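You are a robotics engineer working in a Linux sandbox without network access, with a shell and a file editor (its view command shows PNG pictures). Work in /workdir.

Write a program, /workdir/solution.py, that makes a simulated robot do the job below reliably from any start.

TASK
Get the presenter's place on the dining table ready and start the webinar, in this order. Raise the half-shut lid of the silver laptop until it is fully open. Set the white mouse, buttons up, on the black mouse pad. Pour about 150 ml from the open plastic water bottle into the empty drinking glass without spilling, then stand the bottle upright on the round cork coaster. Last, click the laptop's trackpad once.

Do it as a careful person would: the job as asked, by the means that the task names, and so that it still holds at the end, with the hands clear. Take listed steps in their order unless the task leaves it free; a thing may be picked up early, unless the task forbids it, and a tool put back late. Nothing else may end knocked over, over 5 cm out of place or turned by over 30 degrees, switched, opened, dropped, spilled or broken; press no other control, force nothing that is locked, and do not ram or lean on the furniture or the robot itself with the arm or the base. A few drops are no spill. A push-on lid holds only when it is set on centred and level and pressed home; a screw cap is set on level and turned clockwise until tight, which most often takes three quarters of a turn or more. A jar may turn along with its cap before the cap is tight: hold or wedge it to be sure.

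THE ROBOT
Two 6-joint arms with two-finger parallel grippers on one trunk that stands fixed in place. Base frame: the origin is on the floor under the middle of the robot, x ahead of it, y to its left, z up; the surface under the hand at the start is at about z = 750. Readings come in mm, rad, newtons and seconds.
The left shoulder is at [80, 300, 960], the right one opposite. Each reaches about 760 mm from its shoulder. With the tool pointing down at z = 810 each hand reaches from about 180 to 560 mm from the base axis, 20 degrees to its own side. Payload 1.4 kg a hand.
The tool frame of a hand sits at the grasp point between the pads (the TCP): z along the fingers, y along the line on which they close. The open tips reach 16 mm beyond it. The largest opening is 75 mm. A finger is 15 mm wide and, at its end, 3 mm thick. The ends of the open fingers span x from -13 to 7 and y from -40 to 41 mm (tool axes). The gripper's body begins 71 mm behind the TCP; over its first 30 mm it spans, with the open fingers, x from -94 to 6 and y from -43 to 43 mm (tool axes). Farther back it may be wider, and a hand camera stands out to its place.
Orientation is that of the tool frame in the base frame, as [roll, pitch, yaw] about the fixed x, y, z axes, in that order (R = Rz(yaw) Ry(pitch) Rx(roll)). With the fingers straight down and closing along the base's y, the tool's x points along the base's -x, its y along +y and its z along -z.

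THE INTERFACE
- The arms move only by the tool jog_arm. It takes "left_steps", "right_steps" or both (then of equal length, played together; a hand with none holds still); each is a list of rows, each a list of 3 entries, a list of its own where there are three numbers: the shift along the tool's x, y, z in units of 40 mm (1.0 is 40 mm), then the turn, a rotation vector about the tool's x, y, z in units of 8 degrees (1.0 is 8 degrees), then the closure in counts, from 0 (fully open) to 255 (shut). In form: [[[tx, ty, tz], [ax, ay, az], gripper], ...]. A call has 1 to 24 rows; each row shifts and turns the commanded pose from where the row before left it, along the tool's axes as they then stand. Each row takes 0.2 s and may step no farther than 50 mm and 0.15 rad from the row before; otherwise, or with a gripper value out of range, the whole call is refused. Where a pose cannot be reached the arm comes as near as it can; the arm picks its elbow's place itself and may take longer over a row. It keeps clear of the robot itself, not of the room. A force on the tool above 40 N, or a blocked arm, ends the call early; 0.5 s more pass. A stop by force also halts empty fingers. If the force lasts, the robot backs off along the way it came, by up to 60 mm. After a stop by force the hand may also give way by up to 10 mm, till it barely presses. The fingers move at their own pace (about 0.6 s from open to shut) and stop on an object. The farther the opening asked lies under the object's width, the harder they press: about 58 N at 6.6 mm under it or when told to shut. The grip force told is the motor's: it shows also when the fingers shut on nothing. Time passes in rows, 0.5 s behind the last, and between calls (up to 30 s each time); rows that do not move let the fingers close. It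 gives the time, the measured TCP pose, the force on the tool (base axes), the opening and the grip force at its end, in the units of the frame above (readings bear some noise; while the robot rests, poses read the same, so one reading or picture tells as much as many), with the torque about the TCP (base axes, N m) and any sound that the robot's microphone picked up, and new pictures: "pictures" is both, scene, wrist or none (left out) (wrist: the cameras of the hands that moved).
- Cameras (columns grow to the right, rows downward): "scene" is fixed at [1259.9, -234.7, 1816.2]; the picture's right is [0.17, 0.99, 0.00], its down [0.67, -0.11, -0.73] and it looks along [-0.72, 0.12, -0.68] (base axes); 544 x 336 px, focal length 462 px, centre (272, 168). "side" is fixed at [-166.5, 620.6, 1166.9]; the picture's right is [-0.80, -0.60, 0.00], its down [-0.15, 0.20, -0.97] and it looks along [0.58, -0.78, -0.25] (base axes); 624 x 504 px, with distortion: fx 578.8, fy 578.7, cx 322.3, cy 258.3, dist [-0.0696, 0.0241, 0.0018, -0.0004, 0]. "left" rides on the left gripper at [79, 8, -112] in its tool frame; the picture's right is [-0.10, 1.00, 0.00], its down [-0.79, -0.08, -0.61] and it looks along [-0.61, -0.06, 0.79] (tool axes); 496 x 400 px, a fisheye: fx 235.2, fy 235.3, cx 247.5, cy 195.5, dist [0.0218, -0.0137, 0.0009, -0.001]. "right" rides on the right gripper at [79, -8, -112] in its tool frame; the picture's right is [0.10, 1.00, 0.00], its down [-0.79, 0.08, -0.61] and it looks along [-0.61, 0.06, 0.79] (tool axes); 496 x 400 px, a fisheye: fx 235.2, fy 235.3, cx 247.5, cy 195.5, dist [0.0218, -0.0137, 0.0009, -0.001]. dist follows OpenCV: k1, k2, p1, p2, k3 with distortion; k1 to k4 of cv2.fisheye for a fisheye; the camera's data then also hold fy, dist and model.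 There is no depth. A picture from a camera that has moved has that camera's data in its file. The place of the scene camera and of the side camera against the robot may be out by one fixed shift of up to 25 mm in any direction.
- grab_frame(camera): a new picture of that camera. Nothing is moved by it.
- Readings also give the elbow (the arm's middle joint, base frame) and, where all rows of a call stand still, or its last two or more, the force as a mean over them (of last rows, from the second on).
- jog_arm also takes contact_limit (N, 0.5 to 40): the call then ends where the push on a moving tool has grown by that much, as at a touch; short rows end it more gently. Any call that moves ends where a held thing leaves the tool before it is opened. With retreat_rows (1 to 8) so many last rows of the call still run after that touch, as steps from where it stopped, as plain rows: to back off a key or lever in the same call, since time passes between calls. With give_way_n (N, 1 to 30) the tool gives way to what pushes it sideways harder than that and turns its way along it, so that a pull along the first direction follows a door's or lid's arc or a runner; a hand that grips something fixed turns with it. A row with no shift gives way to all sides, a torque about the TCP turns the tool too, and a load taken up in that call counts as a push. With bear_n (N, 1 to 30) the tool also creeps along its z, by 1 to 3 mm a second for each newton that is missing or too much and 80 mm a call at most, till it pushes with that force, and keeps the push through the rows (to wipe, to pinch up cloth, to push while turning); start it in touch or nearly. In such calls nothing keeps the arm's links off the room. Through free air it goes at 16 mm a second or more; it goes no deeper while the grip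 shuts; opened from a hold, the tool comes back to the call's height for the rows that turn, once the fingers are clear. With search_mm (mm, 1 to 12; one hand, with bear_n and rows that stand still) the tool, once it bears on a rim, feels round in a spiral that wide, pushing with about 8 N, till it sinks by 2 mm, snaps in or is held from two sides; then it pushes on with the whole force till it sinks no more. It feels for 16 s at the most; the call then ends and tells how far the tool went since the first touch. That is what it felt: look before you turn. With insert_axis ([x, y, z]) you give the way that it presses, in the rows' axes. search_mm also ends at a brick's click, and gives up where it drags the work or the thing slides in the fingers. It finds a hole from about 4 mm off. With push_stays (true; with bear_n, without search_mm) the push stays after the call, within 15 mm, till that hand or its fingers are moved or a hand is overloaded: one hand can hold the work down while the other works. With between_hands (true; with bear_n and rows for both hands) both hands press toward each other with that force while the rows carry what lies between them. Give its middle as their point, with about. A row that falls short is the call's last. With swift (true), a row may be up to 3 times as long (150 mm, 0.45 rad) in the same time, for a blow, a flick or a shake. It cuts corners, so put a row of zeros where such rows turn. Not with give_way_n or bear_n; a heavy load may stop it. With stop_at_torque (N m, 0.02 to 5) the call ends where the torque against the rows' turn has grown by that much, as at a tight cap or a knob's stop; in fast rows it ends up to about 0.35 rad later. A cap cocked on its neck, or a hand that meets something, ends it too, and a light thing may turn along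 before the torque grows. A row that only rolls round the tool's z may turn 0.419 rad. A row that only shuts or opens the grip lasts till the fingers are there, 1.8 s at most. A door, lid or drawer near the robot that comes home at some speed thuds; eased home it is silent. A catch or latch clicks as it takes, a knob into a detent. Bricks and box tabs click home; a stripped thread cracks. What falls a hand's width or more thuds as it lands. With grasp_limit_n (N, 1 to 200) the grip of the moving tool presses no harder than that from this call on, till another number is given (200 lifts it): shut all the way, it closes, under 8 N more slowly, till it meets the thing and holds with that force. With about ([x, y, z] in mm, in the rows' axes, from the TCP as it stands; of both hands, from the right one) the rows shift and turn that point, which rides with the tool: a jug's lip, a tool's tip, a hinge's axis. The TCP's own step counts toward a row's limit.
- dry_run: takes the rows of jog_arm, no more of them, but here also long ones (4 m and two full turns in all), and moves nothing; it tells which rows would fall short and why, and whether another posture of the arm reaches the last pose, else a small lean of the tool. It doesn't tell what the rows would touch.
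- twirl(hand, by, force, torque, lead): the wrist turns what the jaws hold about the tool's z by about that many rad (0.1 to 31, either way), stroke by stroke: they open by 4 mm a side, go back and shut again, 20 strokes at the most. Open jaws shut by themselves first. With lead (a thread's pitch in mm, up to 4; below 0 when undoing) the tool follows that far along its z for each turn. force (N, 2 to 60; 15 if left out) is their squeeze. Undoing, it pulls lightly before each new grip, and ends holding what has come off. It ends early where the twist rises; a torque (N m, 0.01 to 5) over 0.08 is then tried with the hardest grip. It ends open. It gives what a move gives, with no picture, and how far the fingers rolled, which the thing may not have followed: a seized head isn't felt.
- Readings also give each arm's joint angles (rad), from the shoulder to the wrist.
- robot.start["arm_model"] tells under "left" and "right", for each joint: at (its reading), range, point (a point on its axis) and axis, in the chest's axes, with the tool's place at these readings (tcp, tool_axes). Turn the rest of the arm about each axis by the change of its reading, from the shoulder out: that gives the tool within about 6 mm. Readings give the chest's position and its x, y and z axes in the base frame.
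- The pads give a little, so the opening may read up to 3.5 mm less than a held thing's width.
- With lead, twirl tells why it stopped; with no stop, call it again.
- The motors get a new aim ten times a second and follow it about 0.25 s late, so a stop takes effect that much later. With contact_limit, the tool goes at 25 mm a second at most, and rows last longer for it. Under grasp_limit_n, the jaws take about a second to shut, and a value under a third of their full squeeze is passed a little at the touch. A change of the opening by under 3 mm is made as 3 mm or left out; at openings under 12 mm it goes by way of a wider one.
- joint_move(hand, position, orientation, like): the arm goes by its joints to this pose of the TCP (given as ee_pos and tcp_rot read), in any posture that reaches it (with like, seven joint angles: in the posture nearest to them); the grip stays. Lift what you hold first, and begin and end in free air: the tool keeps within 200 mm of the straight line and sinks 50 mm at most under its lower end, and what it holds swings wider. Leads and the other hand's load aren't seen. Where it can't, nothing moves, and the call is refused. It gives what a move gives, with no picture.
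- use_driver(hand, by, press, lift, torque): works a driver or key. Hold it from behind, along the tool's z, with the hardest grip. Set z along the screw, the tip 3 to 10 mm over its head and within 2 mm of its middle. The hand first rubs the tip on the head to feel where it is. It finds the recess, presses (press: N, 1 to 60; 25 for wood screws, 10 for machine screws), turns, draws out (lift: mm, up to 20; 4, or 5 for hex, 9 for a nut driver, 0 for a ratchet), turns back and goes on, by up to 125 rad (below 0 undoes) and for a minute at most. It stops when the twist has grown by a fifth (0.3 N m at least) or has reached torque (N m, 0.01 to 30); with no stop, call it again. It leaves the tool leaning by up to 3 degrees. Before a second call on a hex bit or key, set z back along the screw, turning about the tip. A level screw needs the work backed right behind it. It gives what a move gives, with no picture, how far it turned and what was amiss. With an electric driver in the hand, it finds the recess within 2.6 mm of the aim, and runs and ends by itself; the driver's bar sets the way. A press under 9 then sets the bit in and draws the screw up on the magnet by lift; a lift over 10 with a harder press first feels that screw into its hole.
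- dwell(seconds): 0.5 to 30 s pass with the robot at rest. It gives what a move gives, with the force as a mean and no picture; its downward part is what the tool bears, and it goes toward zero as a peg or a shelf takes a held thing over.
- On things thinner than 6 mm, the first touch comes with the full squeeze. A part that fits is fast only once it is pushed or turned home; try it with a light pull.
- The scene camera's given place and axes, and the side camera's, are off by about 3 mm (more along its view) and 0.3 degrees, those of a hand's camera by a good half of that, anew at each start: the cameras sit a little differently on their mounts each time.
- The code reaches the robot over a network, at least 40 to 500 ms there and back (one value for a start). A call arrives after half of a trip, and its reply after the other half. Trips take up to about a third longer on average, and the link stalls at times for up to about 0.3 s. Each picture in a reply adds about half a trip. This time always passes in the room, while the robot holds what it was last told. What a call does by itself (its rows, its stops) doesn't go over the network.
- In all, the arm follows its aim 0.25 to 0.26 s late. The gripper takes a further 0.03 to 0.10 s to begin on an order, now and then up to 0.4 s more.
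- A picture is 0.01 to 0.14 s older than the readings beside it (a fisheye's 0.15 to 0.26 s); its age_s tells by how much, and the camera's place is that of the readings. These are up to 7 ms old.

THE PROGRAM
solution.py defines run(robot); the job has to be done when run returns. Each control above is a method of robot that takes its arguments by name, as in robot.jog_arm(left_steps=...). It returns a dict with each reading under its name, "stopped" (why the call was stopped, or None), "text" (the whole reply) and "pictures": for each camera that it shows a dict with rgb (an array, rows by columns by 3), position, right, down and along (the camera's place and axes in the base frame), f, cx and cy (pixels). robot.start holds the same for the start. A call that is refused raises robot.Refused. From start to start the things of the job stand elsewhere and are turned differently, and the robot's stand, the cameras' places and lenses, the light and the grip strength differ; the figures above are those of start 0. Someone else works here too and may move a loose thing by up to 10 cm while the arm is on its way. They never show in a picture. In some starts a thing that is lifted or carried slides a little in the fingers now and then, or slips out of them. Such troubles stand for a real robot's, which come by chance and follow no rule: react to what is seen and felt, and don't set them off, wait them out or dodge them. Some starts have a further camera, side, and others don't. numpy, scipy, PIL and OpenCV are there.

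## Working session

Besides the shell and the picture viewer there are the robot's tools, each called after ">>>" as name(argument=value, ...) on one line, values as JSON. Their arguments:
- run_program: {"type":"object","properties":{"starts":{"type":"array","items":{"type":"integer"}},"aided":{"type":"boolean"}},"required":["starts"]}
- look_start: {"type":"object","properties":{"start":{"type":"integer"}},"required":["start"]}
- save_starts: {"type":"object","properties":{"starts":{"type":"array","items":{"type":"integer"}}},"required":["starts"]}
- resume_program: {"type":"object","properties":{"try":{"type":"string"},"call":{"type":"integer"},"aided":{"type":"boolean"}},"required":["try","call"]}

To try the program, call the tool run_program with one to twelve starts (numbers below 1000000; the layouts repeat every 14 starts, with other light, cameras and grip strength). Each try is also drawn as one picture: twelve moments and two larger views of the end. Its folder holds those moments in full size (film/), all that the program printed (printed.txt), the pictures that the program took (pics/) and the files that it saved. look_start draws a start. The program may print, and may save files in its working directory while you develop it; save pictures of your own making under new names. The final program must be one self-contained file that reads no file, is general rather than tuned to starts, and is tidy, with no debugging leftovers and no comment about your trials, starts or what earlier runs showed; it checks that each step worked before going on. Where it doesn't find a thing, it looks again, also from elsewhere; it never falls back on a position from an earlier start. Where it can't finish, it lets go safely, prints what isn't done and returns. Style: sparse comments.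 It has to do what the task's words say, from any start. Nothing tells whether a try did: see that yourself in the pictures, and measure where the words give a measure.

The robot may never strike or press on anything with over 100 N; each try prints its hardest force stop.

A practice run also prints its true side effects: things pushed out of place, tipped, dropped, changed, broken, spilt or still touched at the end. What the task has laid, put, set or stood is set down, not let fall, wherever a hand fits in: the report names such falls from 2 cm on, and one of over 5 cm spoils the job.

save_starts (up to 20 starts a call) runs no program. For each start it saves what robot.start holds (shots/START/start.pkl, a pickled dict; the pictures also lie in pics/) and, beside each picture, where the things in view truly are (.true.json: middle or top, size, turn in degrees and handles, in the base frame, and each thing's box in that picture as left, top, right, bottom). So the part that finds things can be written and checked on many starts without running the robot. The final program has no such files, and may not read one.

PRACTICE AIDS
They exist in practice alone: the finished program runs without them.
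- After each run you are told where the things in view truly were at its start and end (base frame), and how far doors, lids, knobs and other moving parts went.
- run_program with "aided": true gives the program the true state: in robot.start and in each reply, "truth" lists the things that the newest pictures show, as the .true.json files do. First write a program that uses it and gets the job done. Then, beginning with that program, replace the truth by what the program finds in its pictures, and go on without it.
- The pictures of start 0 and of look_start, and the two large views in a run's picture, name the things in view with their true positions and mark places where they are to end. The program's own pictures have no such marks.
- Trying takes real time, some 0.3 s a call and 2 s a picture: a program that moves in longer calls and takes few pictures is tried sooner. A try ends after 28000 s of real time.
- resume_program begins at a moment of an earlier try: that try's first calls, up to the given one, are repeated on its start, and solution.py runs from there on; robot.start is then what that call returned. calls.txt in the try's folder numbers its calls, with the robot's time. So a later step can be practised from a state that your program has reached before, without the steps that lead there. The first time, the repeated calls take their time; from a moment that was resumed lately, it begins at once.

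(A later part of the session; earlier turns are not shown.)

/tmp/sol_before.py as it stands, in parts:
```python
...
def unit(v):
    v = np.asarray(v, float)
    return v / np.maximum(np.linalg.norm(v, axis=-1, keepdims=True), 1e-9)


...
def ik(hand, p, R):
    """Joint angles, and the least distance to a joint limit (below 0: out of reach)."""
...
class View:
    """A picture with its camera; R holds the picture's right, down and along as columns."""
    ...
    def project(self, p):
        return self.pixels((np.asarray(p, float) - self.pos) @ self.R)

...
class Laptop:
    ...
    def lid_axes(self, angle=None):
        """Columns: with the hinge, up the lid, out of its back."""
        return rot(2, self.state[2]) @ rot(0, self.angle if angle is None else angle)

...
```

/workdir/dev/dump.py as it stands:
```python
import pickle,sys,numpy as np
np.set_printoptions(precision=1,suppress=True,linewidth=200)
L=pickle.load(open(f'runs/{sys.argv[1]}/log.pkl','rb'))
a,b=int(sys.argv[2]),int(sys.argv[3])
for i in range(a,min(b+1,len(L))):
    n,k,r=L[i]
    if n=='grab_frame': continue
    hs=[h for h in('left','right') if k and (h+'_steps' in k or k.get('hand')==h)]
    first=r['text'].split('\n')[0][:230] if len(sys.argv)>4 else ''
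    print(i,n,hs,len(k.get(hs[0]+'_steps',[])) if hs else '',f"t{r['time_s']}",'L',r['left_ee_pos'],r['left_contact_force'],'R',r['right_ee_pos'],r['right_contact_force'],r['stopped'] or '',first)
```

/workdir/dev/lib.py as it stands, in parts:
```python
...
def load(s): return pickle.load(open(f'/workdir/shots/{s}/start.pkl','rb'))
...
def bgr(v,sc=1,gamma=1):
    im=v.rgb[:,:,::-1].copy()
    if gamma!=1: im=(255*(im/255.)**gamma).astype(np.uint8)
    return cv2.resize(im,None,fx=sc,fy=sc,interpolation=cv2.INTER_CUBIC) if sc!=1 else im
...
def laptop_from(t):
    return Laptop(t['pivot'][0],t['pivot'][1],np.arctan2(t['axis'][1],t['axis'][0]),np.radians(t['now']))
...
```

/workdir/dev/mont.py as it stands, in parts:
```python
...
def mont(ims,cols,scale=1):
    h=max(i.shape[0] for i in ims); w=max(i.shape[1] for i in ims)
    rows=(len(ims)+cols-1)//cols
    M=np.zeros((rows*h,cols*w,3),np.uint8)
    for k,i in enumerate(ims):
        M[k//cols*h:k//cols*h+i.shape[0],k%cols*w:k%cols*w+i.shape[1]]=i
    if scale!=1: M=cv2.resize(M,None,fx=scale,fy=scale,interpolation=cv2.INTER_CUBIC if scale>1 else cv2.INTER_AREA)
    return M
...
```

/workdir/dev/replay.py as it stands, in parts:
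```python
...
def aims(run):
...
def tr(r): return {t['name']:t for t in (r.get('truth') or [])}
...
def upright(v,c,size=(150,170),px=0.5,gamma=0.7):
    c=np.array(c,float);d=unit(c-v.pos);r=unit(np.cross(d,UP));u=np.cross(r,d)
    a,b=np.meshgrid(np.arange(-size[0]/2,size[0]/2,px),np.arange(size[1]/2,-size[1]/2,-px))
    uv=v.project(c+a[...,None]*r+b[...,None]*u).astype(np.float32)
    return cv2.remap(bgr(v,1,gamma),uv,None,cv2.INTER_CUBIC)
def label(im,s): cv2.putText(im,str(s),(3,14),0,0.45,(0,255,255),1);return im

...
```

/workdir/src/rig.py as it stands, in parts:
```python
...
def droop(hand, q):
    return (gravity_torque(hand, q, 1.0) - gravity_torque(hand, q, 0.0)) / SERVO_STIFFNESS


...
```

View /workdir/runs/025_start46/film.png

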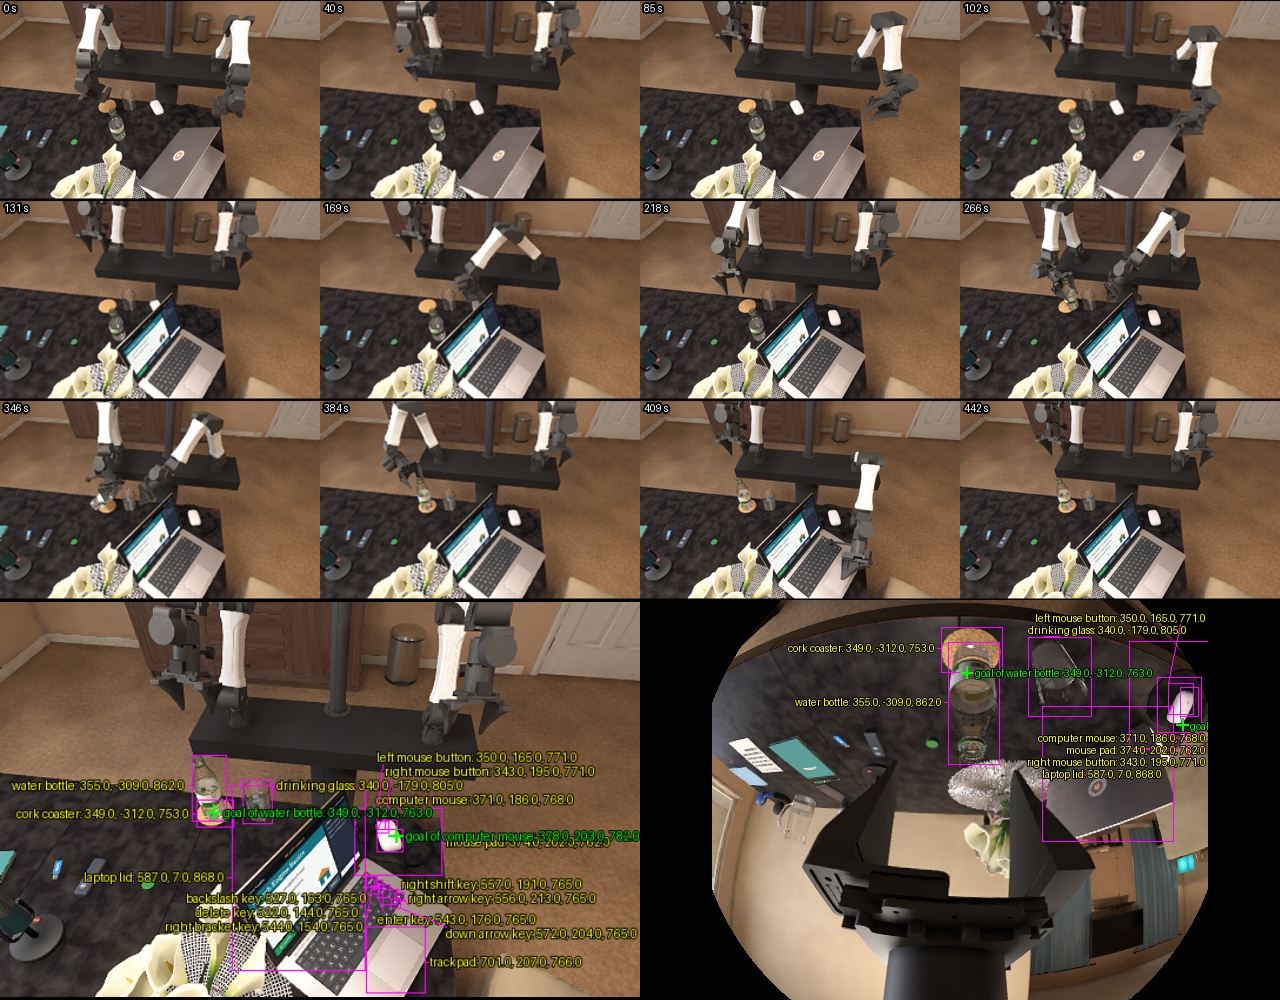

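```bash
cd /workdir; cat dev/slides.py; grep -E "HEARD|STOP" runs/025_*/trace.txt; python3 dev/dump.py runs/025_start46 288 297 2>&1 | cut -c1-420 | head -60
```

```text
exec(open('/workdir/dev/replay.py').read())
ims=[]
for run in sys.argv[1:]:
    log=pickle.load(open(f'/workdir/runs/{run}/log.pkl','rb'));L=None
    for n,(name,k,r) in enumerate(log):
        t=tr(r).get('laptop lid')
        if t: L=laptop_from(t)
        p=r.get('pictures',{}).get('left')
        if p and L:
            v=View(p,'left',np.zeros(6));u,w=np.meshgrid(np.arange(200.,-130,-1.3),np.arange(260.,10,-1.3))
            ims.append(label(cv2.remap(bgr(v),v.project(L.hinge+np.stack([u,w,0*u],-1)@L.lid_axes().T).astype(np.float32),None,cv2.INTER_CUBIC),f'{run[:3]} {n}'))
cv2.imwrite('view/b.png',mont(ims,6,1))
runs/025_start43/trace.txt:141 STOP stopped in row 10 (right hand): the arm was blocked; the commanded pose is now the measured one
runs/025_start43/trace.txt:143 STOP stopped in row 11 (right hand): the arm was blocked; the commanded pose is now the measured one
runs/025_start43/trace.txt:296 HEARD click
runs/025_start44/trace.txt:304 HEARD click
runs/025_start46/trace.txt:292 HEARD click
runs/025_start46/trace.txt:292 STOP stopped in row 11 (left hand): the arm was blocked (hand on something outside); the commanded pose i
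runs/025_start56/trace.txt:292 HEARD click
runs/025_start59/trace.txt:456 HEARD click
runs/025_start61/trace.txt:297 HEARD click
runs/025_start64/trace.txt:291 HEARD click
runs/025_start66/trace.txt:281 HEARD click
Traceback (most recent call last):
  File "/workdir/dev/dump.py", line 3, in <module>
    L=pickle.load(open(f'runs/{sys.argv[1]}/log.pkl','rb'))
                  ~~~~^^^^^^^^^^^^^^^^^^^^^^^^^^^^^^^^^^^^
FileNotFoundError: [Errno 2] No such file or directory: 'runs/runs/025_start46/log.pkl'
```

```bash
cd /workdir; python3 dev/dump.py 025_start46 289 297 2>&1 | cut -c1-520 | head -60; ls runs/025_start46/ runs/025_start46/film; python3 - <<'E'
import cv2,glob,numpy as np
ims=[]
for r in ['43','46','56']:
    fs=sorted(glob.glob(f'runs/025_start{r}/film/*'));
    for f in (fs[8],fs[11]):
        im=cv2.imread(f);h,w=im.shape[:2];ims.append(cv2.resize(im[h//3:,w//3:w*5//6],None,fx=1.5*544/w,fy=1.5*544/w,interpolation=cv2.INTER_CUBIC))
h=min(i.shape[0] for i in ims);w=min(i.shape[1] for i in ims);ims=[i[:h,:w] for i in ims]
cv2.imwrite('view/a.png',np.vstack([np.hstack(ims[0::2]),np.hstack(ims[1::2])]))
E
```

```text
289 jog_arm ['left'] 2 t423.8 L [720.3, 206.1, 823.8] [-2.1, -0.5, 0.5] R [261.9, -318.0, 1048.0] [-0.2, -0.7, -0.8]  
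290 jog_arm ['left'] 4 t425.5 L [717.0, 207.5, 817.5] [-0.6, -0.2, 1.9] R [261.9, -318.0, 1048.1] [0.0, -0.6, -1.3]  
291 jog_arm ['left'] 2 t426.8 L [712.0, 207.9, 805.7] [1.0, 0.8, 1.2] R [261.9, -318.0, 1048.1] [-0.5, -0.1, -1.0]  
292 jog_arm ['left'] 11 t430.4 L [695.2, 211.2, 774.6] [1.3, -0.1, -0.5] R [262.4, -317.9, 1048.4] [-0.2, -0.9, -0.2] stopped in row 11 (left hand): the arm was blocked (hand on something outside); the commanded pose is now the measured one 
293 joint_move ['left'] 0 t431.4 L [695.0, 211.2, 774.6] [3.3, -1.0, -0.6] R [262.4, -317.9, 1048.4] [-0.8, -0.3, 0.3]  
294 jog_arm ['left'] 8 t433.9 L [727.6, 205.5, 839.2] [-0.8, 0.1, -2.5] R [262.4, -317.9, 1048.4] [-1.0, -1.1, 0.2]  
295 jog_arm ['left'] 3 t435.8 L [728.4, 204.9, 840.9] [0.1, 0.4, -2.7] R [262.4, -317.9, 1048.4] [0.2, -0.9, -0.1]  
296 jog_arm ['left'] 18 t440.3 L [264.8, 317.4, 1053.6] [1.8, 0.0, 2.4] R [262.4, -317.9, 1048.4] [-0.3, 0.2, -0.6]  
297 jog_arm ['right'] 3 t441.8 L [264.8, 317.4, 1053.6] [0.5, -0.7, 1.8] R [262.4, -317.9, 1048.4] [0.7, 0.1, 0.4]  
runs/025_start46/:
calls.txt
film
film.png
log.pkl
notes.pkl
pics
printed.txt
solution.py
trace.txt

runs/025_start46/film:
00_0s.png
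01_40s.png
02_85s.png
03_102s.png
04_131s.png
05_169s.png
06_218s.png
07_266s.png
08_346s.png
09_384s.png
10_409s.png
11_442s.png
```

View /workdir/view/a.png

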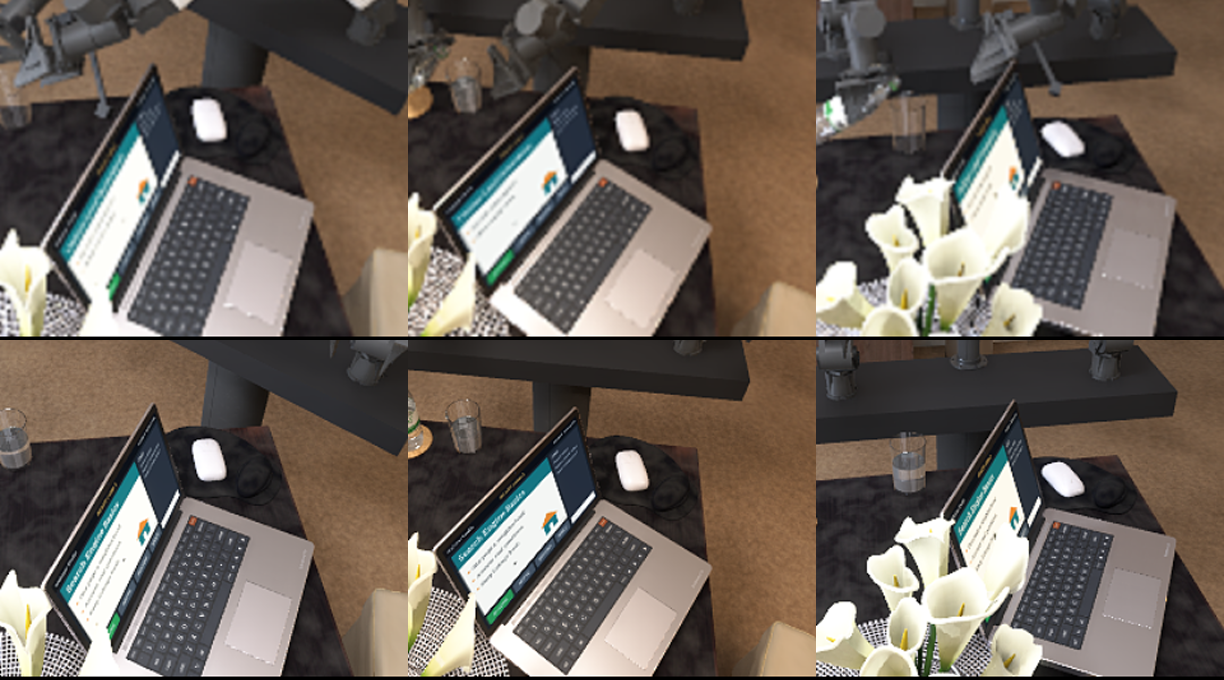

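```bash
cd /workdir; cat dev/replay.py; ls runs/025_start46/pics | tail -5; python3 - <<'E'
exec(open('/workdir/dev/replay.py').read())
import glob
ims=[]
for run in ['025_start43','025_start46','025_start64']:
    log=pickle.load(open(f'/workdir/runs/{run}/log.pkl','rb'));L=None
    for n,(name,k,r) in enumerate(log):
        t=tr(r).get('laptop lid')
        if t: L=laptop_from(t)
        p=r.get('pictures',{}).get('scene')
        if p and L: last=(p,L)
    p,L=last;v=View(p);u,w=np.meshgrid(np.arange(200.,-200,-.9),np.arange(260.,-10,-.9))
    uv=v.project(L.hinge+np.stack([u,w,0*u],-1)@L.lid_axes().T).astype(np.float32)
    ims.append(label(cv2.remap(bgr(v),uv,None,cv2.INTER_CUBIC),run+' before'))
    f=cv2.imread(sorted(glob.glob(f'runs/{run}/film/*'))[-1]);print(f.shape,v.rgb.shape)
    ims.append(label(cv2.remap(f,(uv+.5)*f.shape[1]/v.w-.5,None,cv2.INTER_CUBIC),run+' end'))
cv2.imwrite('view/b.png',mont(ims,2,1))
E
```

```text
# replays a run offline through the current solution.py; usage: exec then replay(run)
exec(open('/workdir/dev/lib.py').read())
class Replay:
    class Refused(Exception): pass
    def __init__(s,run):
        s.old=pickle.load(open(f'/workdir/runs/{run}/log.pkl','rb'));s.start=s.old[0][2];s.log=[s.old[0]];s.notes=[]
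    def __getattr__(s,name):
        def call(**k):
            s.log.append(s.old[len(s.log)]);assert s.log[-1][0]==name,(len(s.log),name);return s.log[-1][2]
        return call
def aims(run):
    log=pickle.load(open(f'/workdir/runs/{run}/log.pkl','rb'));r=log[0][2];out=[]
    told=lambda r,h:(np.array(r[h+'_ee_pos']),Rotation.from_euler('xyz',r[h+'_tcp_rot']).as_matrix())
    A={h:told(r,h) for h in SIDE}
    for n,(name,k,r) in enumerate(log):
        if name=='joint_move': A[k['hand']]=(np.array(k['position']),Rotation.from_euler('xyz',k['orientation']).as_matrix())
        if name!='jog_arm':continue
        for h in SIDE:
            if h+'_steps' in k:
                p,R=A[h]
                for t,w,_ in k[h+'_steps']: p=p+R@np.array(t)*40;R=R@expm(np.array(w)*np.radians(8))
                A[h]=(p,R) if not r['stopped'] else told(r,h)
                out.append((n,h,(p,R),told(r,h),r,k))
    return out
def tr(r): return {t['name']:t for t in (r.get('truth') or [])}
def homes(V): return {v.hand:v.q for v in V[:4] if v.hand}
def calibrated(run,nsurvey=15):
    V=load_views(run);cal=Calibration(homes(V));cal.survey(V[:nsurvey] if V[3].name=='side' else V[:nsurvey-1]);n=nsurvey if V[3].name=='side' else nsurvey-1
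    for v in V[n:]: cal.register(v)
    return V,cal
RUNS=sorted([os.path.basename(p) for p in glob.glob('/workdir/runs/00[89]_start*')],key=lambda r:int(r.split('start')[1]))
def cached(run):
    f=f'/workdir/cache/{run}.pkl'
    if not os.path.exists(f):
        V,cal=calibrated(run)
        try: notes=dict((c,n) for n,c in pickle.load(open(f'/workdir/runs/{run}/notes.pkl','rb')))
        except Exception: notes={}
        T={}
        for v in V:
            v.note=notes.get(v.call);T=dict(T,**{t['name']:t for t in v.truth or []});v.T=T;v.reading={k:x for k,x in v.reading.items() if k not in('pictures','truth')}
        pickle.dump(([dict(v.__dict__,grey=None) for v in V],cal.x,cal.grain,cal.known),open(f,'wb'))
    D,x,grain,known=pickle.load(open(f,'rb'));V=[]
    for d in D:
        v=View.__new__(View);v.__dict__.update(d);v.edges={};v.grey=v.rgb.astype(np.float32).mean(-1);V.append(v)
    cal=Calibration(homes(V));cal.x[:]=x;cal.grain,cal.known=grain,known
    return V,cal
def upright(v,c,size=(150,170),px=0.5,gamma=0.7):
    c=np.array(c,float);d=unit(c-v.pos);r=unit(np.cross(d,UP));u=np.cross(r,d)
    a,b=np.meshgrid(np.arange(-size[0]/2,size[0]/2,px),np.arange(size[1]/2,-size[1]/2,-px))
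    uv=v.project(c+a[...,None]*r+b[...,None]*u).astype(np.float32)
    return cv2.remap(bgr(v,1,gamma),uv,None,cv2.INTER_CUBIC)
def label(im,s): cv2.putText(im,str(s),(3,14),0,0.45,(0,255,255),1);return im

NAMES={'glass':'drinking glass','bottle':'water bottle','coaster':'cork coaster','pad':'mouse pad','mouse':'computer mouse','laptop':'laptop lid'}
def true_state(T,name):
    t=T[NAMES[name]]
    if name=='laptop': return laptop_from(t).state
    s=np.r_[t['centre'][:2],750.]
    return np.r_[s,np.radians(t['yaw']+(90 if name=='mouse' else 60))] if name in('mouse','pad') else s
def err(name,s,T):
    d=s-true_state(T,name)
    if name=='laptop': d[2]=(d[2]+np.pi)%(2*np.pi)-np.pi;d[2:]=np.degrees(d[2:]);return d.round(1).tolist()
    if len(d)==4: m=np.pi if name=='mouse' else 2*np.pi;d[3]=np.degrees((d[3]+m/2)%m-m/2)
    return np.delete(d,2).round(1).tolist()
308_right.png
309_left.json
309_left.png
310_side.json
310_side.png
(400, 640, 3) (336, 544, 3)
(400, 640, 3) (336, 544, 3)
(400, 640, 3) (336, 544, 3)
```

View /workdir/view/b.png

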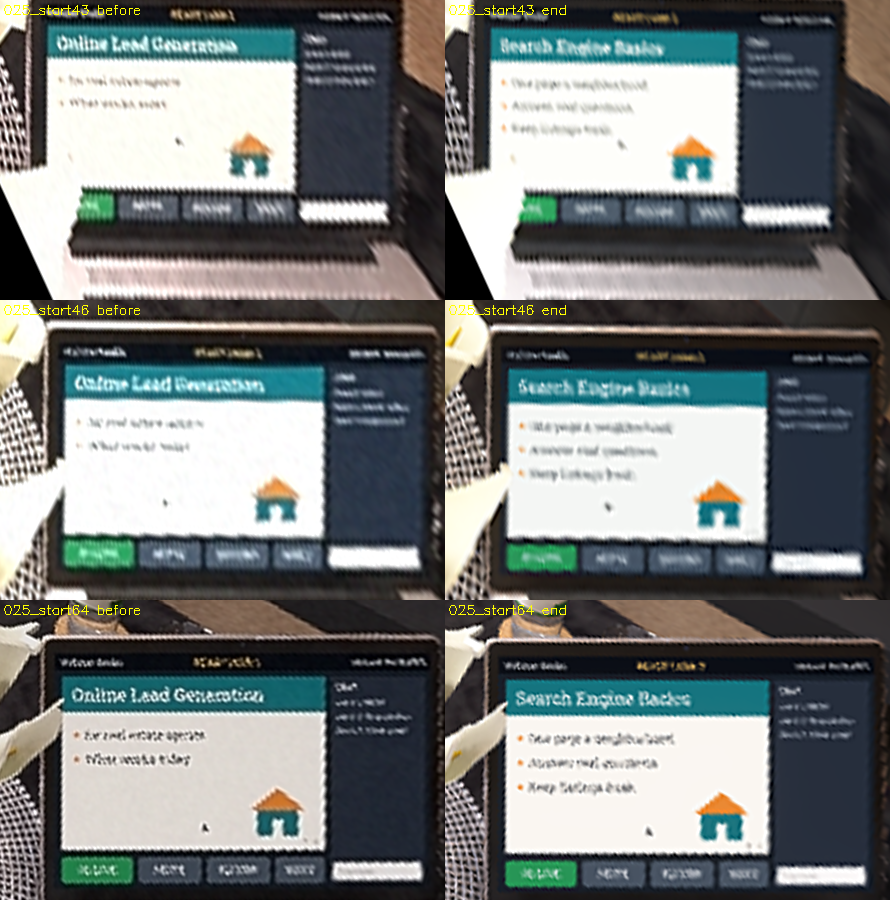

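```bash
cd /workdir; sed -n '/^12[0-9]/,/^17[0-9]/p' runs/025_start43/trace.txt | cut -c1-200; python3 dev/dump.py 025_start43 136 150 | cut -c1-200; for r in runs/025_*; do echo $r; grep -E "take |carry|reach|sight_grip|set_down" $r/trace.txt | cut -c1-150; done
```

```text
122 check () lap -6,-2 105.4/106.8; bot -6,0; gla -6,-1; coa -5,-0; pad -6,0; mou -4,-1 [1s]
127 check ('bottle',) lap -6,-2 105.4/106.8; bot -6,3; gla -6,-1; coa -5,-0; pad -6,0; mou -4,-1 [1s]
134 check ('bottle',) lap -6,-2 105.4/106.8; bot -6,3; gla -6,-1; coa -5,-0; pad -6,0; mou -4,-1 [1s]
137 reach ('right', 'bottle') err [-0.4  0.6  0.1] [3s]
141 STOP stopped in row 10 (right hand): the arm was blocked; the commanded pose is now the measured one
143 STOP stopped in row 11 (right hand): the arm was blocked; the commanded pose is now the measured one
143 take ('right', 'bottle') gap 62.8 weigh 0.40 z 850 [746.0, 972.0] [0s]
144 sight_grip 9.9 [108.4   4.8] tilt 9.6 load 0.40 true 11 err [-5.4 -0.  -9.3] [0s]
144 plan_pour [ 90. -75.] cost 1.8 eye [-33.9 212.2 156.8] [2s]
154 check () lap -6,-2 105.4/106.8; gla -6,-1; coa -5,-0; pad -6,0; mou -4,-1 [1s]
159 check () lap -6,-2 105.4/106.8; gla -6,-1; coa -5,-0; pad -6,0; mou -4,-1 [1s]
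164 check () lap -6,-2 105.4/106.8; gla -6,-1; coa -5,-0; pad -6,0; mou -4,-1 [1s]
169 check () lap -6,-2 105.4/106.8; gla -6,-1; coa -5,-0; pad -6,0; mou -4,-1 [1s]
170 carry err [-2.1  0.5  4.7] [4s]
136 jog_arm ['right'] 2 t182.2 L [267.1, 319.5, 1051.9] [1.5, -0.3, 0.2] R [696.2, 14.0, 867.6] [-1.9, -0.4, 0.7]  
137 jog_arm ['right'] 8 t184.5 L [267.1, 319.5, 1051.9] [0.5, -0.6, 0.1] R [739.8, 35.7, 862.5] [-8.3, -4.9, 1.4]  
138 jog_arm ['right'] 3 t186.2 L [267.1, 319.5, 1051.9] [0.6, -0.6, 0.5] R [740.0, 34.8, 861.8] [-1.8, -0.2, 0.5]  
139 jog_arm ['right'] 11 t189.1 L [267.0, 319.5, 1051.8] [1.0, -0.9, -0.3] R [738.0, 33.2, 865.8] [4.1, 1.8, -6.1]  
140 jog_arm ['right'] 10 t191.8 L [267.0, 319.5, 1051.8] [0.2, -0.3, -0.2] R [735.7, 31.2, 866.9] [2.3, 0.9, -6.5]  
141 jog_arm ['right'] 10 t194.9 L [267.1, 319.5, 1051.8] [0.6, 0.2, -1.0] R [730.9, 28.3, 863.7] [-3.7, -0.8, 0.1] stopped in row 10 (right hand): the arm was blocked; the commanded pose is now the me
142 joint_move ['right'] 0 t195.8 L [267.1, 319.5, 1051.8] [0.2, 0.7, -0.7] R [731.4, 28.5, 864.9] [-13.6, -6.1, -3.4]  
143 jog_arm ['right'] 11 t199.2 L [267.1, 319.5, 1051.8] [-0.4, 0.8, 0.7] R [725.8, 25.6, 863.3] [-2.7, -1.5, -0.1] stopped in row 11 (right hand): the arm was blocked; the commanded pose is now the m
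145 joint_move ['right'] 0 t202.6 L [267.1, 319.5, 1051.8] [-0.5, -0.9, -0.8] R [726.9, 24.7, 864.9] [-13.8, -6.6, -2.5]  
146 jog_arm ['right'] 12 t205.7 L [267.1, 319.5, 1051.8] [0.0, -0.3, 0.2] R [723.3, 24.0, 873.9] [-1.3, -0.2, -6.2]  
147 jog_arm ['right'] 9 t208.2 L [267.1, 319.5, 1051.8] [0.3, 0.2, 0.2] R [722.3, 22.9, 885.3] [-2.2, 0.3, -5.6]  
148 jog_arm ['right'] 6 t210.1 L [267.1, 319.5, 1051.8] [0.2, 0.2, 0.3] R [721.1, 22.1, 885.9] [-3.2, -1.5, -6.0]  
149 jog_arm ['right'] 5 t211.9 L [267.1, 319.5, 1051.8] [-0.1, -0.1, -0.6] R [720.4, 21.3, 892.4] [-10.9, -4.9, -3.0]  
150 jog_arm ['right'] 15 t216.1 L [267.1, 319.5, 1051.8] [-0.7, 0.1, -0.1] R [668.6, -10.1, 876.8] [5.7, 4.1, -6.4]  
runs/025_start43
50 reach ('left', 'laptop') err [-0.2  0.5 -0.2] [2s]
89 reach ('right', 'mouse') err [ 0.4  0.2 -1. ] [2s]
91 take ('right', 'mouse') gap 56.6 weigh 0.34 z 783 [766.0, 795.0] [0s]
92 carry err [2.1 0.5 4. ] [0s]
105 set_down [370.4 142.9 754.    0.8] [0s]
137 reach ('right', 'bottle') err [-0.4  0.6  0.1] [3s]
143 take ('right', 'bottle') gap 62.8 weigh 0.40 z 850 [746.0, 972.0] [0s]
144 sight_grip 9.9 [108.4   4.8] tilt 9.6 load 0.40 true 11 err [-5.4 -0.  -9.3] [0s]
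170 carry err [-2.1  0.5  4.7] [4s]
185 sight_grip 9.1 [109.1   5.5] tilt 43.5 load 0.43 true 44 err [-4.3  2.7 -3. ] [0s]
253 sight_grip 12.1 [103.8  -6.3] tilt 5.7 load 0.32 true 2 err [6.6 2.3 0.6] [0s]
254 carry err [ 0.2  1.1 11.5] [0s]
258 sight_grip 10.1 [109.8   8.2] tilt 0.7 load 0.32 true 2 err [-6.7 -1.3 -5.2] [1s]
267 set_down [ 751.  -232.2  756. ] [0s]
295 reach ('left', 'laptop') err [0.6 0.2 0.8] [2s]
runs/025_start44
52 reach ('left', 'laptop') err [ 0.3 -0.1  1.4] [2s]
94 reach ('left', 'mouse') err [-0.7  0.4 -1.3] [4s]
96 take ('left', 'mouse') gap 56.2 weigh 0.15 z 788 [772.0, 800.0] [0s]
98 carry err [-0.1 -0.2  2. ] [10s]
109 set_down [267.  233.3 754.    0.3] [0s]
151 reach ('left', 'bottle') err [ 0.3 -0.1  1.2] [6s]
154 take ('left', 'bottle') gap 61.4 weigh 0.33 z 866 [764.0, 981.0] [0s]
155 sight_grip 19.8 [105.4  13.1] tilt 1.0 load 0.33 true 2 err [-1.3 -0.2 -1.9] [0s]
165 carry err [-0.3 -0.8 -3.4] [1s]
180 sight_grip 20.3 [107.6  16. ] tilt 43.4 load 0.36 true 44 err [-2.3 -2.6 -1.6] [0s]
254 sight_grip 20.2 [108.7  20. ] tilt 1.8 load 0.34 true 1 err [-1.7 -0.6 -0.6] [0s]
260 carry err [ 4.5 -2.3 19.3] [1s]
264 sight_grip 19.3 [108.8  20.7] tilt 1.5 load 0.34 true 1 err [-2.8 -0.3 -3.3] [1s]
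273 set_down [ 347.2 -338.8  756. ] [0s]
303 reach ('left', 'laptop') err [ 0.6 -0.1  0.1] [2s]
runs/025_start46
53 reach ('left', 'laptop') err [-0.1  0.   0.3] [2s]
100 reach ('left', 'mouse') err [ 0.5  0.8 -0.1] [4s]
102 take ('left', 'mouse') gap 56.7 weigh 0.28 z 784 [768.0, 796.0] [0s]
105 carry err [ 0.9 -0.3  2.4] [0s]
115 set_down [366.2 184.1 754.    3.4] [0s]
151 reach ('right', 'bottle') err [0.8 0.3 1.1] [5s]
154 take ('right', 'bottle') gap 61.5 weigh 0.36 z 866 [763.0, 981.0] [0s]
155 sight_grip 19.1 [105.1  14.9] tilt 1.3 load 0.36 true 3 err [-3.   1.3  0.7] [0s]
161 carry err [-1.2  1.  -5.5] [1s]
176 sight_grip 19.7 [105.5  15.3] tilt 43.5 load 0.36 true 44 err [-3.9  1.2  0.7] [0s]
246 sight_grip 19.9 [105.5  15.7] tilt 1.0 load 0.34 true 1 err [-4.  -0.4  1.8] [0s]
247 carry err [3.1 0.6 5.3] [0s]
251 sight_grip 17.3 [106.7  15.1] tilt 1.9 load 0.34 true 1 err [-3.9  0.3  0.4] [1s]
261 set_down [ 347.5 -311.8  756. ] [0s]
291 reach ('left', 'laptop') err [ 0.6 -0.   0.7] [2s]
runs/025_start56
55 reach ('left', 'laptop') err [0.3 0.2 1.2] [2s]
101 reach ('left', 'mouse') err [-0.2  0.6 -0.5] [4s]
103 take ('left', 'mouse') gap 56.5 weigh 0.24 z 786 [768.0, 797.0] [0s]
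105 carry err [-2.  -0.1  2.3] [4s]
116 set_down [312.3 132.6 754.    0.3] [0s]
147 reach ('right', 'bottle') err [ 0.1 -0.3 -0.1] [3s]
150 take ('right', 'bottle') gap 61.4 weigh 0.43 z 866 [764.0, 981.0] [0s]
151 sight_grip 18.2 [108.3  10.9] tilt 5.2 load 0.43 true 4 err [-1.6  0.3 -4.9] [0s]
166 carry err [-3.1  0.5 -4.1] [2s]
176 sight_grip 20.5 [110.7  21.1] tilt 42.6 load 0.42 true 43 err [-5.6 -4.3 -0.5] [0s]
251 sight_grip 21.2 [104.   13.9] tilt 1.3 load 0.42 true 1 err [-3.   1.1  0.1] [0s]
252 carry err [2.3 2.5 5.3] [0s]
256 sight_grip 21.5 [108.9  15.9] tilt 1.8 load 0.42 true 1 err [-4.3  0.6 -2.8] [1s]
262 set_down [ 368.5 -409.8  756. ] [0s]
291 reach ('left', 'laptop') err [ 0.1 -0.3  0.4] [2s]
runs/025_start59
55 reach ('left', 'laptop') err [-0.2  0.1 -2.1] [2s]
88 reach ('left', 'mouse') err [-0.3 -0.6  1. ] [3s]
90 take ('left', 'mouse') gap 56.5 weigh 0.32 z 785 [766.0, 795.0] [0s]
92 carry err [-0.9 -0.8  1.1] [2s]
104 set_down [315.3 183.4 754.    3.4] [0s]
149 reach ('right', 'bottle') err [ 0.7 -0.1  0.3] [5s]
152 take ('right', 'bottle') gap 60.3 weigh 0.43 z 866 [764.0, 982.0] [0s]
153 sight_grip 22.1 [101.   13.6] tilt 3.4 load 0.43 true 4 err [-2.7 -2.3  2.8] [0s]
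159 carry err [-0.3  1.3 -1.1] [1s]
190 sight_grip 19.0 [111.9  20.3] tilt 3.7 load 0.54 true 5 err [-4.   0.4  0.3] [0s]
191 carry err [ 1.3 -1.6 -2. ] [0s]
210 sight_grip 19.2 [111.2  20.1] tilt 0.5 load 0.54 true 1 err [-4.1  0.9  0.6] [0s]
211 carry err [ 1.2 -1.  -1.5] [0s]
232 sight_grip 18.8 [111.4  20.8] tilt 44.1 load 0.54 true 45 err [-3.6  1.6 -0.9] [0s]
301 sight_grip 17.8 [112.5  20.7] tilt 2.5 load 0.35 true 3 err [-4.2 -0.7 -1. ] [0s]
302 carry err [ 1.1  1.6 -2.3] [0s]
306 sight_grip 17.3 [112.4  20.3] tilt 0.5 load 0.35 true 0 err [-3.7 -0.3 -0.7] [1s]
314 set_down [ 408.7 -329.9  756. ] [0s]
340 reach !! Again the pad has moved 
368 reach !! Again the pad has moved 
394 reach !! Again the pad has moved 
420 reach !! Again the pad has moved 
455 reach ('left', 'laptop') err [-1.6  1.  -3.3] [2s]
runs/025_start61
53 reach ('left', 'laptop') err [-0.6 -0.9 -0.6] [2s]
97 reach ('left', 'mouse') err [ 0.9 -0.7  0. ] [4s]
99 take ('left', 'mouse') gap 56.2 weigh 0.25 z 786 [764.0, 793.0] [0s]
100 carry err [-0.3  0.  -2.5] [0s]
110 set_down [364.  180.7 754.    0. ] [0s]
148 reach ('right', 'bottle') err [ 1.2 -0.2 -0.3] [5s]
153 take ('right', 'bottle') gap 60.8 weigh 0.44 z 862 [758.0, 978.0] [0s]
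154 sight_grip 19.9 [104.5  12.7] tilt 6.5 load 0.44 true 7 err [-2.  -1.2  0.9] [0s]
163 carry err [-1.3  1.2 -0.6] [1s]
178 sight_grip 19.5 [107.3  15.8] tilt 44.7 load 0.44 true 45 err [-3.5 -0.3 -0.5] [0s]
254 sight_grip 20.1 [105.3  12.7] tilt 1.1 load 0.46 true 1 err [-2.6 -0.4  1.1] [0s]
255 carry err [2.7 2.6 6.4] [0s]
259 sight_grip 19.6 [105.   11.9] tilt 0.7 load 0.46 true 1 err [-1.9 -0.4  1.9] [1s]
268 set_down [ 418.7 -396.7  756. ] [0s]
296 reach ('left', 'laptop') err [-1.  -0.4 -0.8] [2s]
runs/025_start64
53 reach ('left', 'laptop') err [ 0.9 -0.2  0. ] [2s]
97 reach ('left', 'mouse') err [-0.3  0.2 -0.9] [2s]
99 take ('left', 'mouse') gap 56.5 weigh 0.30 z 785 [768.0, 797.0] [0s]
101 carry err [-0.5 -0.6  1.8] [2s]
112 set_down [313.4 183.  754.    3.4] [0s]
151 reach ('right', 'bottle') err [-0.7 -0.2 -1.2] [5s]
156 take ('right', 'bottle') gap 62.4 weigh 0.37 z 864 [763.0, 981.0] [0s]
157 sight_grip 20.3 [102.8  13.4] tilt 4.4 load 0.37 true 5 err [-5.9 -1.2  0.3] [0s]
163 carry err [-0.9 -1.  -5.9] [1s]
173 sight_grip 18.5 [103.9  11.5] tilt 45.5 load 0.37 true 45 err [-3.1 -0.8 -0.7] [0s]
247 sight_grip 22.8 [103.4  13.1] tilt 5.0 load 0.42 true 5 err [-3.2 -2.1 -0.4] [0s]
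248 carry err [2.6 0.2 4.5] [0s]
252 sight_grip 22.8 [102.8  12.5] tilt 1.6 load 0.42 true 2 err [-3.3 -0.9  0.5] [1s]
261 set_down [ 382.1 -267.3  756. ] [0s]
290 reach ('left', 'laptop') err [ 0.2  0.5 -1. ] [2s]
runs/025_start66
51 reach ('left', 'laptop') err [-0.   0.1  0.4] [2s]
91 reach ('left', 'mouse') err [ 0.4 -0.9  0.8] [3s]
93 take ('left', 'mouse') gap 57.0 weigh 0.27 z 787 [771.0, 799.0] [0s]
95 carry err [-1.3  0.5  0.5] [0s]
104 set_down [314.7 232.3 754.    2.4] [0s]
138 reach ('left', 'bottle') err [-0.2 -0.3  0.7] [4s]
143 take ('left', 'bottle') gap 61.4 weigh 0.41 z 863 [761.0, 980.0] [0s]
144 sight_grip 19.7 [110.7  12.7] tilt 4.3 load 0.41 true 6 err [-0.2 -0.5 -3.4] [0s]
154 carry err [-2.2  0.  -3.4] [1s]
169 sight_grip 19.0 [108.6  14.3] tilt 44.6 load 0.41 true 46 err [-0.5 -0.7 -0.1] [0s]
239 sight_grip 18.1 [109.2  13.9] tilt 1.4 load 0.38 true 1 err [-0.1 -1.5 -0.8] [0s]
240 carry err [ 3.   0.2 13.8] [0s]
244 sight_grip 18.6 [108.9  16.3] tilt 3.0 load 0.38 true 2 err [-0.4  0.3 -0.6] [1s]
252 set_down [ 446.2 -231.2  756. ] [0s]
280 reach ('left', 'laptop') err [-0.1  0.2  0.1] [2s]
```

```bash
cd /workdir; python3 - <<'E'
exec(open('/workdir/dev/replay.py').read())
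np.set_printoptions(precision=3,suppress=True,linewidth=200)
for run,a,b in (('025_start43',137,151),('025_start61',149,156),('025_start66',139,146)):
  for n,h,A,T,r,k in aims(run):
    if a<=n<=b:
        qa,qt=ik(h,*A)[0],ik(h,*T)[0];d=droop(h,qt)
        print(n,h,(A[0]-T[0]).round(0),T[0].round(0),'lag',(qa-qt),'kg by joint',((qt-qa)/d)[1:4].round(2),bool(r['stopped']))
E
```

```text
137 right [-2.  1. -8.] [740.  36. 862.] lag [ 0.001  0.01  -0.003  0.009  0.003 -0.   ] kg by joint [-0.11  0.04 -0.04] False
138 right [-2.  2. -7.] [740.  35. 862.] lag [ 0.002  0.01  -0.002  0.006  0.003  0.   ] kg by joint [-0.11  0.04 -0.03] False
139 right [ 9.  5. 70.] [738.  33. 866.] lag [-0.    -0.065 -0.011 -0.07   0.004 -0.001] kg by joint [0.72 0.19 0.31] False
140 right [10.  6. 78.] [736.  31. 867.] lag [ 0.001 -0.067 -0.02  -0.082  0.    -0.   ] kg by joint [0.75 0.34 0.37] False
141 right [14.  8. 91.] [731.  28. 864.] lag [ 0.001 -0.069 -0.029 -0.114 -0.002  0.   ] kg by joint [0.77 0.51 0.53] True
143 right [15.  8. 88.] [726.  26. 863.] lag [ 0.001 -0.067 -0.034 -0.101 -0.002  0.   ] kg by joint [0.76 0.6  0.48] True
146 right [13.  7. 77.] [723.  24. 874.] lag [ 0.001 -0.063 -0.028 -0.081 -0.002  0.001] kg by joint [0.72 0.49 0.39] False
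147 right [13.  7. 72.] [722.  23. 885.] lag [ 0.    -0.046 -0.048 -0.072  0.001 -0.   ] kg by joint [0.53 0.85 0.35] False
148 right [13.  6. 65.] [721.  22. 886.] lag [ 0.001 -0.047 -0.03  -0.08  -0.002  0.001] kg by joint [0.53 0.53 0.39] False
149 right [13.  7. 60.] [720.  21. 892.] lag [ 0.001 -0.038 -0.031 -0.083 -0.001  0.   ] kg by joint [0.44 0.55 0.41] False
150 right [12.  4. 69.] [669. -10. 877.] lag [-0.003 -0.059 -0.014 -0.102  0.003  0.001] kg by joint [0.73 0.26 0.45] False
149 right [-0.  2. -1.] [ 525. -119.  875.] lag [ 0.005  0.004 -0.    -0.006 -0.003  0.005] kg by joint [-0.07  0.01  0.03] False
150 right [14.  5. 44.] [ 520. -121.  881.] lag [ 0.001 -0.046 -0.019 -0.076  0.016  0.004] kg by joint [0.8  0.44 0.41] False
151 right [14.  6. 44.] [ 519. -123.  891.] lag [ 0.002 -0.047 -0.025 -0.066  0.017  0.002] kg by joint [0.83 0.57 0.36] False
152 right [14.  6. 45.] [ 516. -124.  888.] lag [ 0.001 -0.05  -0.024 -0.06   0.018 -0.001] kg by joint [0.89 0.57 0.34] False
153 right [15.  6. 43.] [ 512. -125.  888.] lag [ 0.    -0.044 -0.024 -0.069  0.019 -0.001] kg by joint [0.78 0.56 0.39] False
155 right [15.  5. 44.] [ 509. -125.  889.] lag [-0.002 -0.047 -0.025 -0.066  0.024  0.002] kg by joint [0.83 0.58 0.38] False
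156 right [16.  6. 42.] [ 505. -125.  890.] lag [-0.001 -0.041 -0.028 -0.065  0.021  0.001] kg by joint [0.75 0.65 0.38] False
139 left [ 0. -1. -6.] [562. -88. 851.] lag [ 0.     0.015 -0.009  0.    -0.002  0.   ] kg by joint [-0.2   0.17 -0.  ] False
140 left [ 13. -11.  56.] [558. -84. 854.] lag [-0.    -0.055 -0.021 -0.068  0.007  0.005] kg by joint [0.73 0.42 0.36] False
141 left [ 15. -13.  60.] [555. -81. 862.] lag [-0.001 -0.052 -0.031 -0.075  0.011 -0.   ] kg by joint [0.71 0.62 0.4 ] False
142 left [ 16. -12.  60.] [553. -79. 866.] lag [-0.    -0.052 -0.037 -0.065  0.012  0.   ] kg by joint [0.7  0.74 0.35] False
143 left [ 14. -11.  56.] [551. -78. 866.] lag [ 0.    -0.052 -0.027 -0.065  0.01  -0.   ] kg by joint [0.7  0.55 0.35] False
145 left [ 15. -12.  60.] [549. -75. 864.] lag [-0.    -0.057 -0.029 -0.066  0.009  0.001] kg by joint [0.79 0.59 0.37] False
146 left [ 15. -12.  58.] [547. -73. 867.] lag [-0.    -0.053 -0.035 -0.059  0.011  0.   ] kg by joint [0.73 0.72 0.33] False<stdin>:7: RuntimeWarning: divide by zero encountered in divide
```

```bash
cd /workdir; cat dev/gauge.py | head -30; python3 - <<'E'
import pickle
log=pickle.load(open('runs/025_start56/log.pkl','rb'))
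for t in log[0][2]['truth']:
    if t['name'] in('water bottle','drinking glass'): print(t)
for n,(name,k,r) in list(enumerate(log))[::-1]:
    T=[t for t in r.get('truth') or [] if t['name'] in('water bottle','drinking glass')]
    if len(T)==2: print(T);break
E
```

```text
exec(open('/workdir/dev/replay.py').read())
def pours(run):
    """Lists of (views, glass) for each gauge of a run; the first view is the reference."""
    f=f'/workdir/cache/pour_{run}.pkl'
    if not os.path.exists(f):
        log=pickle.load(open(f'/workdir/runs/{run}/log.pkl','rb'));N=[n for n in pickle.load(open(f'/workdir/runs/{run}/notes.pkl','rb')) if n[0]=='gauge'];out=[];last=None
        def pic(c,pos,R):
            name,p=next(iter(log[c][2]['pictures'].items()));t=[r['time_s'] for _,_,r in log[:c+1] if 'time_s' in r][-1]
            return dict(pic={k:v for k,v in p.items()},name=name,pos=pos,R=R,call=c,t=t,tilt=tr(log[c][2]).get('water bottle',{}).get('tilt'))
        for n in N:
            if last is None or not np.array_equal(n[5],last[5]) or n[1]-last[1]>8:
                c=n[1]-1
                while log[c][0]!='grab_frame': c-=1
                out.append(([pic(c,n[5],n[6])],n[4]))
            out[-1][0].append(pic(n[1],n[2],n[3]));last=n
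        pickle.dump(out,open(f,'wb'))
    out=[]
    for D,glass in pickle.load(open(f,'rb')):
        V=[]
        for d in D:
            v=View(d['pic'],d['name'],np.zeros(6));v.pos,v.R,v.call,v.t,v.tilt=d['pos'],d['R'],d['call'],d['t'],d['tilt'];V.append(v)
        out.append((V,glass))
    return out
def strip(V,glass,levels,pick,px=0.7):
    ims=[]
    for k in pick:
        v=V[k];im=upright(v,glass+[0,0,68],(96,165),px)
        c=glass+[0,0,68];d=unit(c-v.pos);r=unit(np.cross(d,UP));u=np.cross(r,d)
        if k:
            P=circ(glass,inner_radius(levels[k-1]),750+levels[k-1],20)-v.pos;P=P*(np.linalg.norm(c-v.pos)/(P@d))[:,None]
{'name': 'water bottle', 'centre': [566.0, -298.0, 856.0], 'size': [64.0, 64.0, 213.0], 'yaw': -83.0, 'tilt': 0, 'foot_top_z': [750.0, 963.0]}
{'name': 'drinking glass', 'centre': [282.0, -175.0, 805.0], 'size': [72.0, 70.0, 110.0], 'yaw': 102.0, 'tilt': 0, 'foot_top_z': [750.0, 860.0]}
[{'name': 'water bottle', 'centre': [371.0, -412.0, 862.0], 'size': [64.0, 64.0, 213.0], 'yaw': -54.0, 'tilt': 0, 'foot_top_z': [756.0, 969.0]}, {'name': 'drinking glass', 'centre': [282.0, -175.0, 805.0], 'size': [72.0, 70.0, 110.0], 'yaw': 102.0, 'tilt': 0, 'foot_top_z': [750.0, 860.0]}]
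```

```bash
cd /workdir; python3 - <<'E'
exec(open('/workdir/dev/replay.py').read())
ims=[]
for run in ['025_start56','025_start66','025_start61']:
    log=pickle.load(open(f'/workdir/runs/{run}/log.pkl','rb'))
    S=[(n,r) for n,(name,k,r) in enumerate(log) if 'side' in r.get('pictures',{}) and 'water bottle' in tr(r)]
    if not S: print(run,'no side');continue
    first=[s for s in S if s[0]<120][-1];last=S[-1]
    for (n,r),name in ((first,'water bottle'),(last,'water bottle'),(last,'drinking glass')):
        v=View(r['pictures']['side']);t=tr(r).get(name)
        if t: ims.append(label(upright(v,np.r_[t['centre'][:2],t['foot_top_z'][0]+106],(130,260),0.6,0.8),f'{run[-2:]} {n} e{np.degrees(np.arcsin(unit(v.pos-t["centre"])[2])):.0f}'))
cv2.imwrite('view/b.png',mont(ims,6,1))
E
```

```text
(no output)
```

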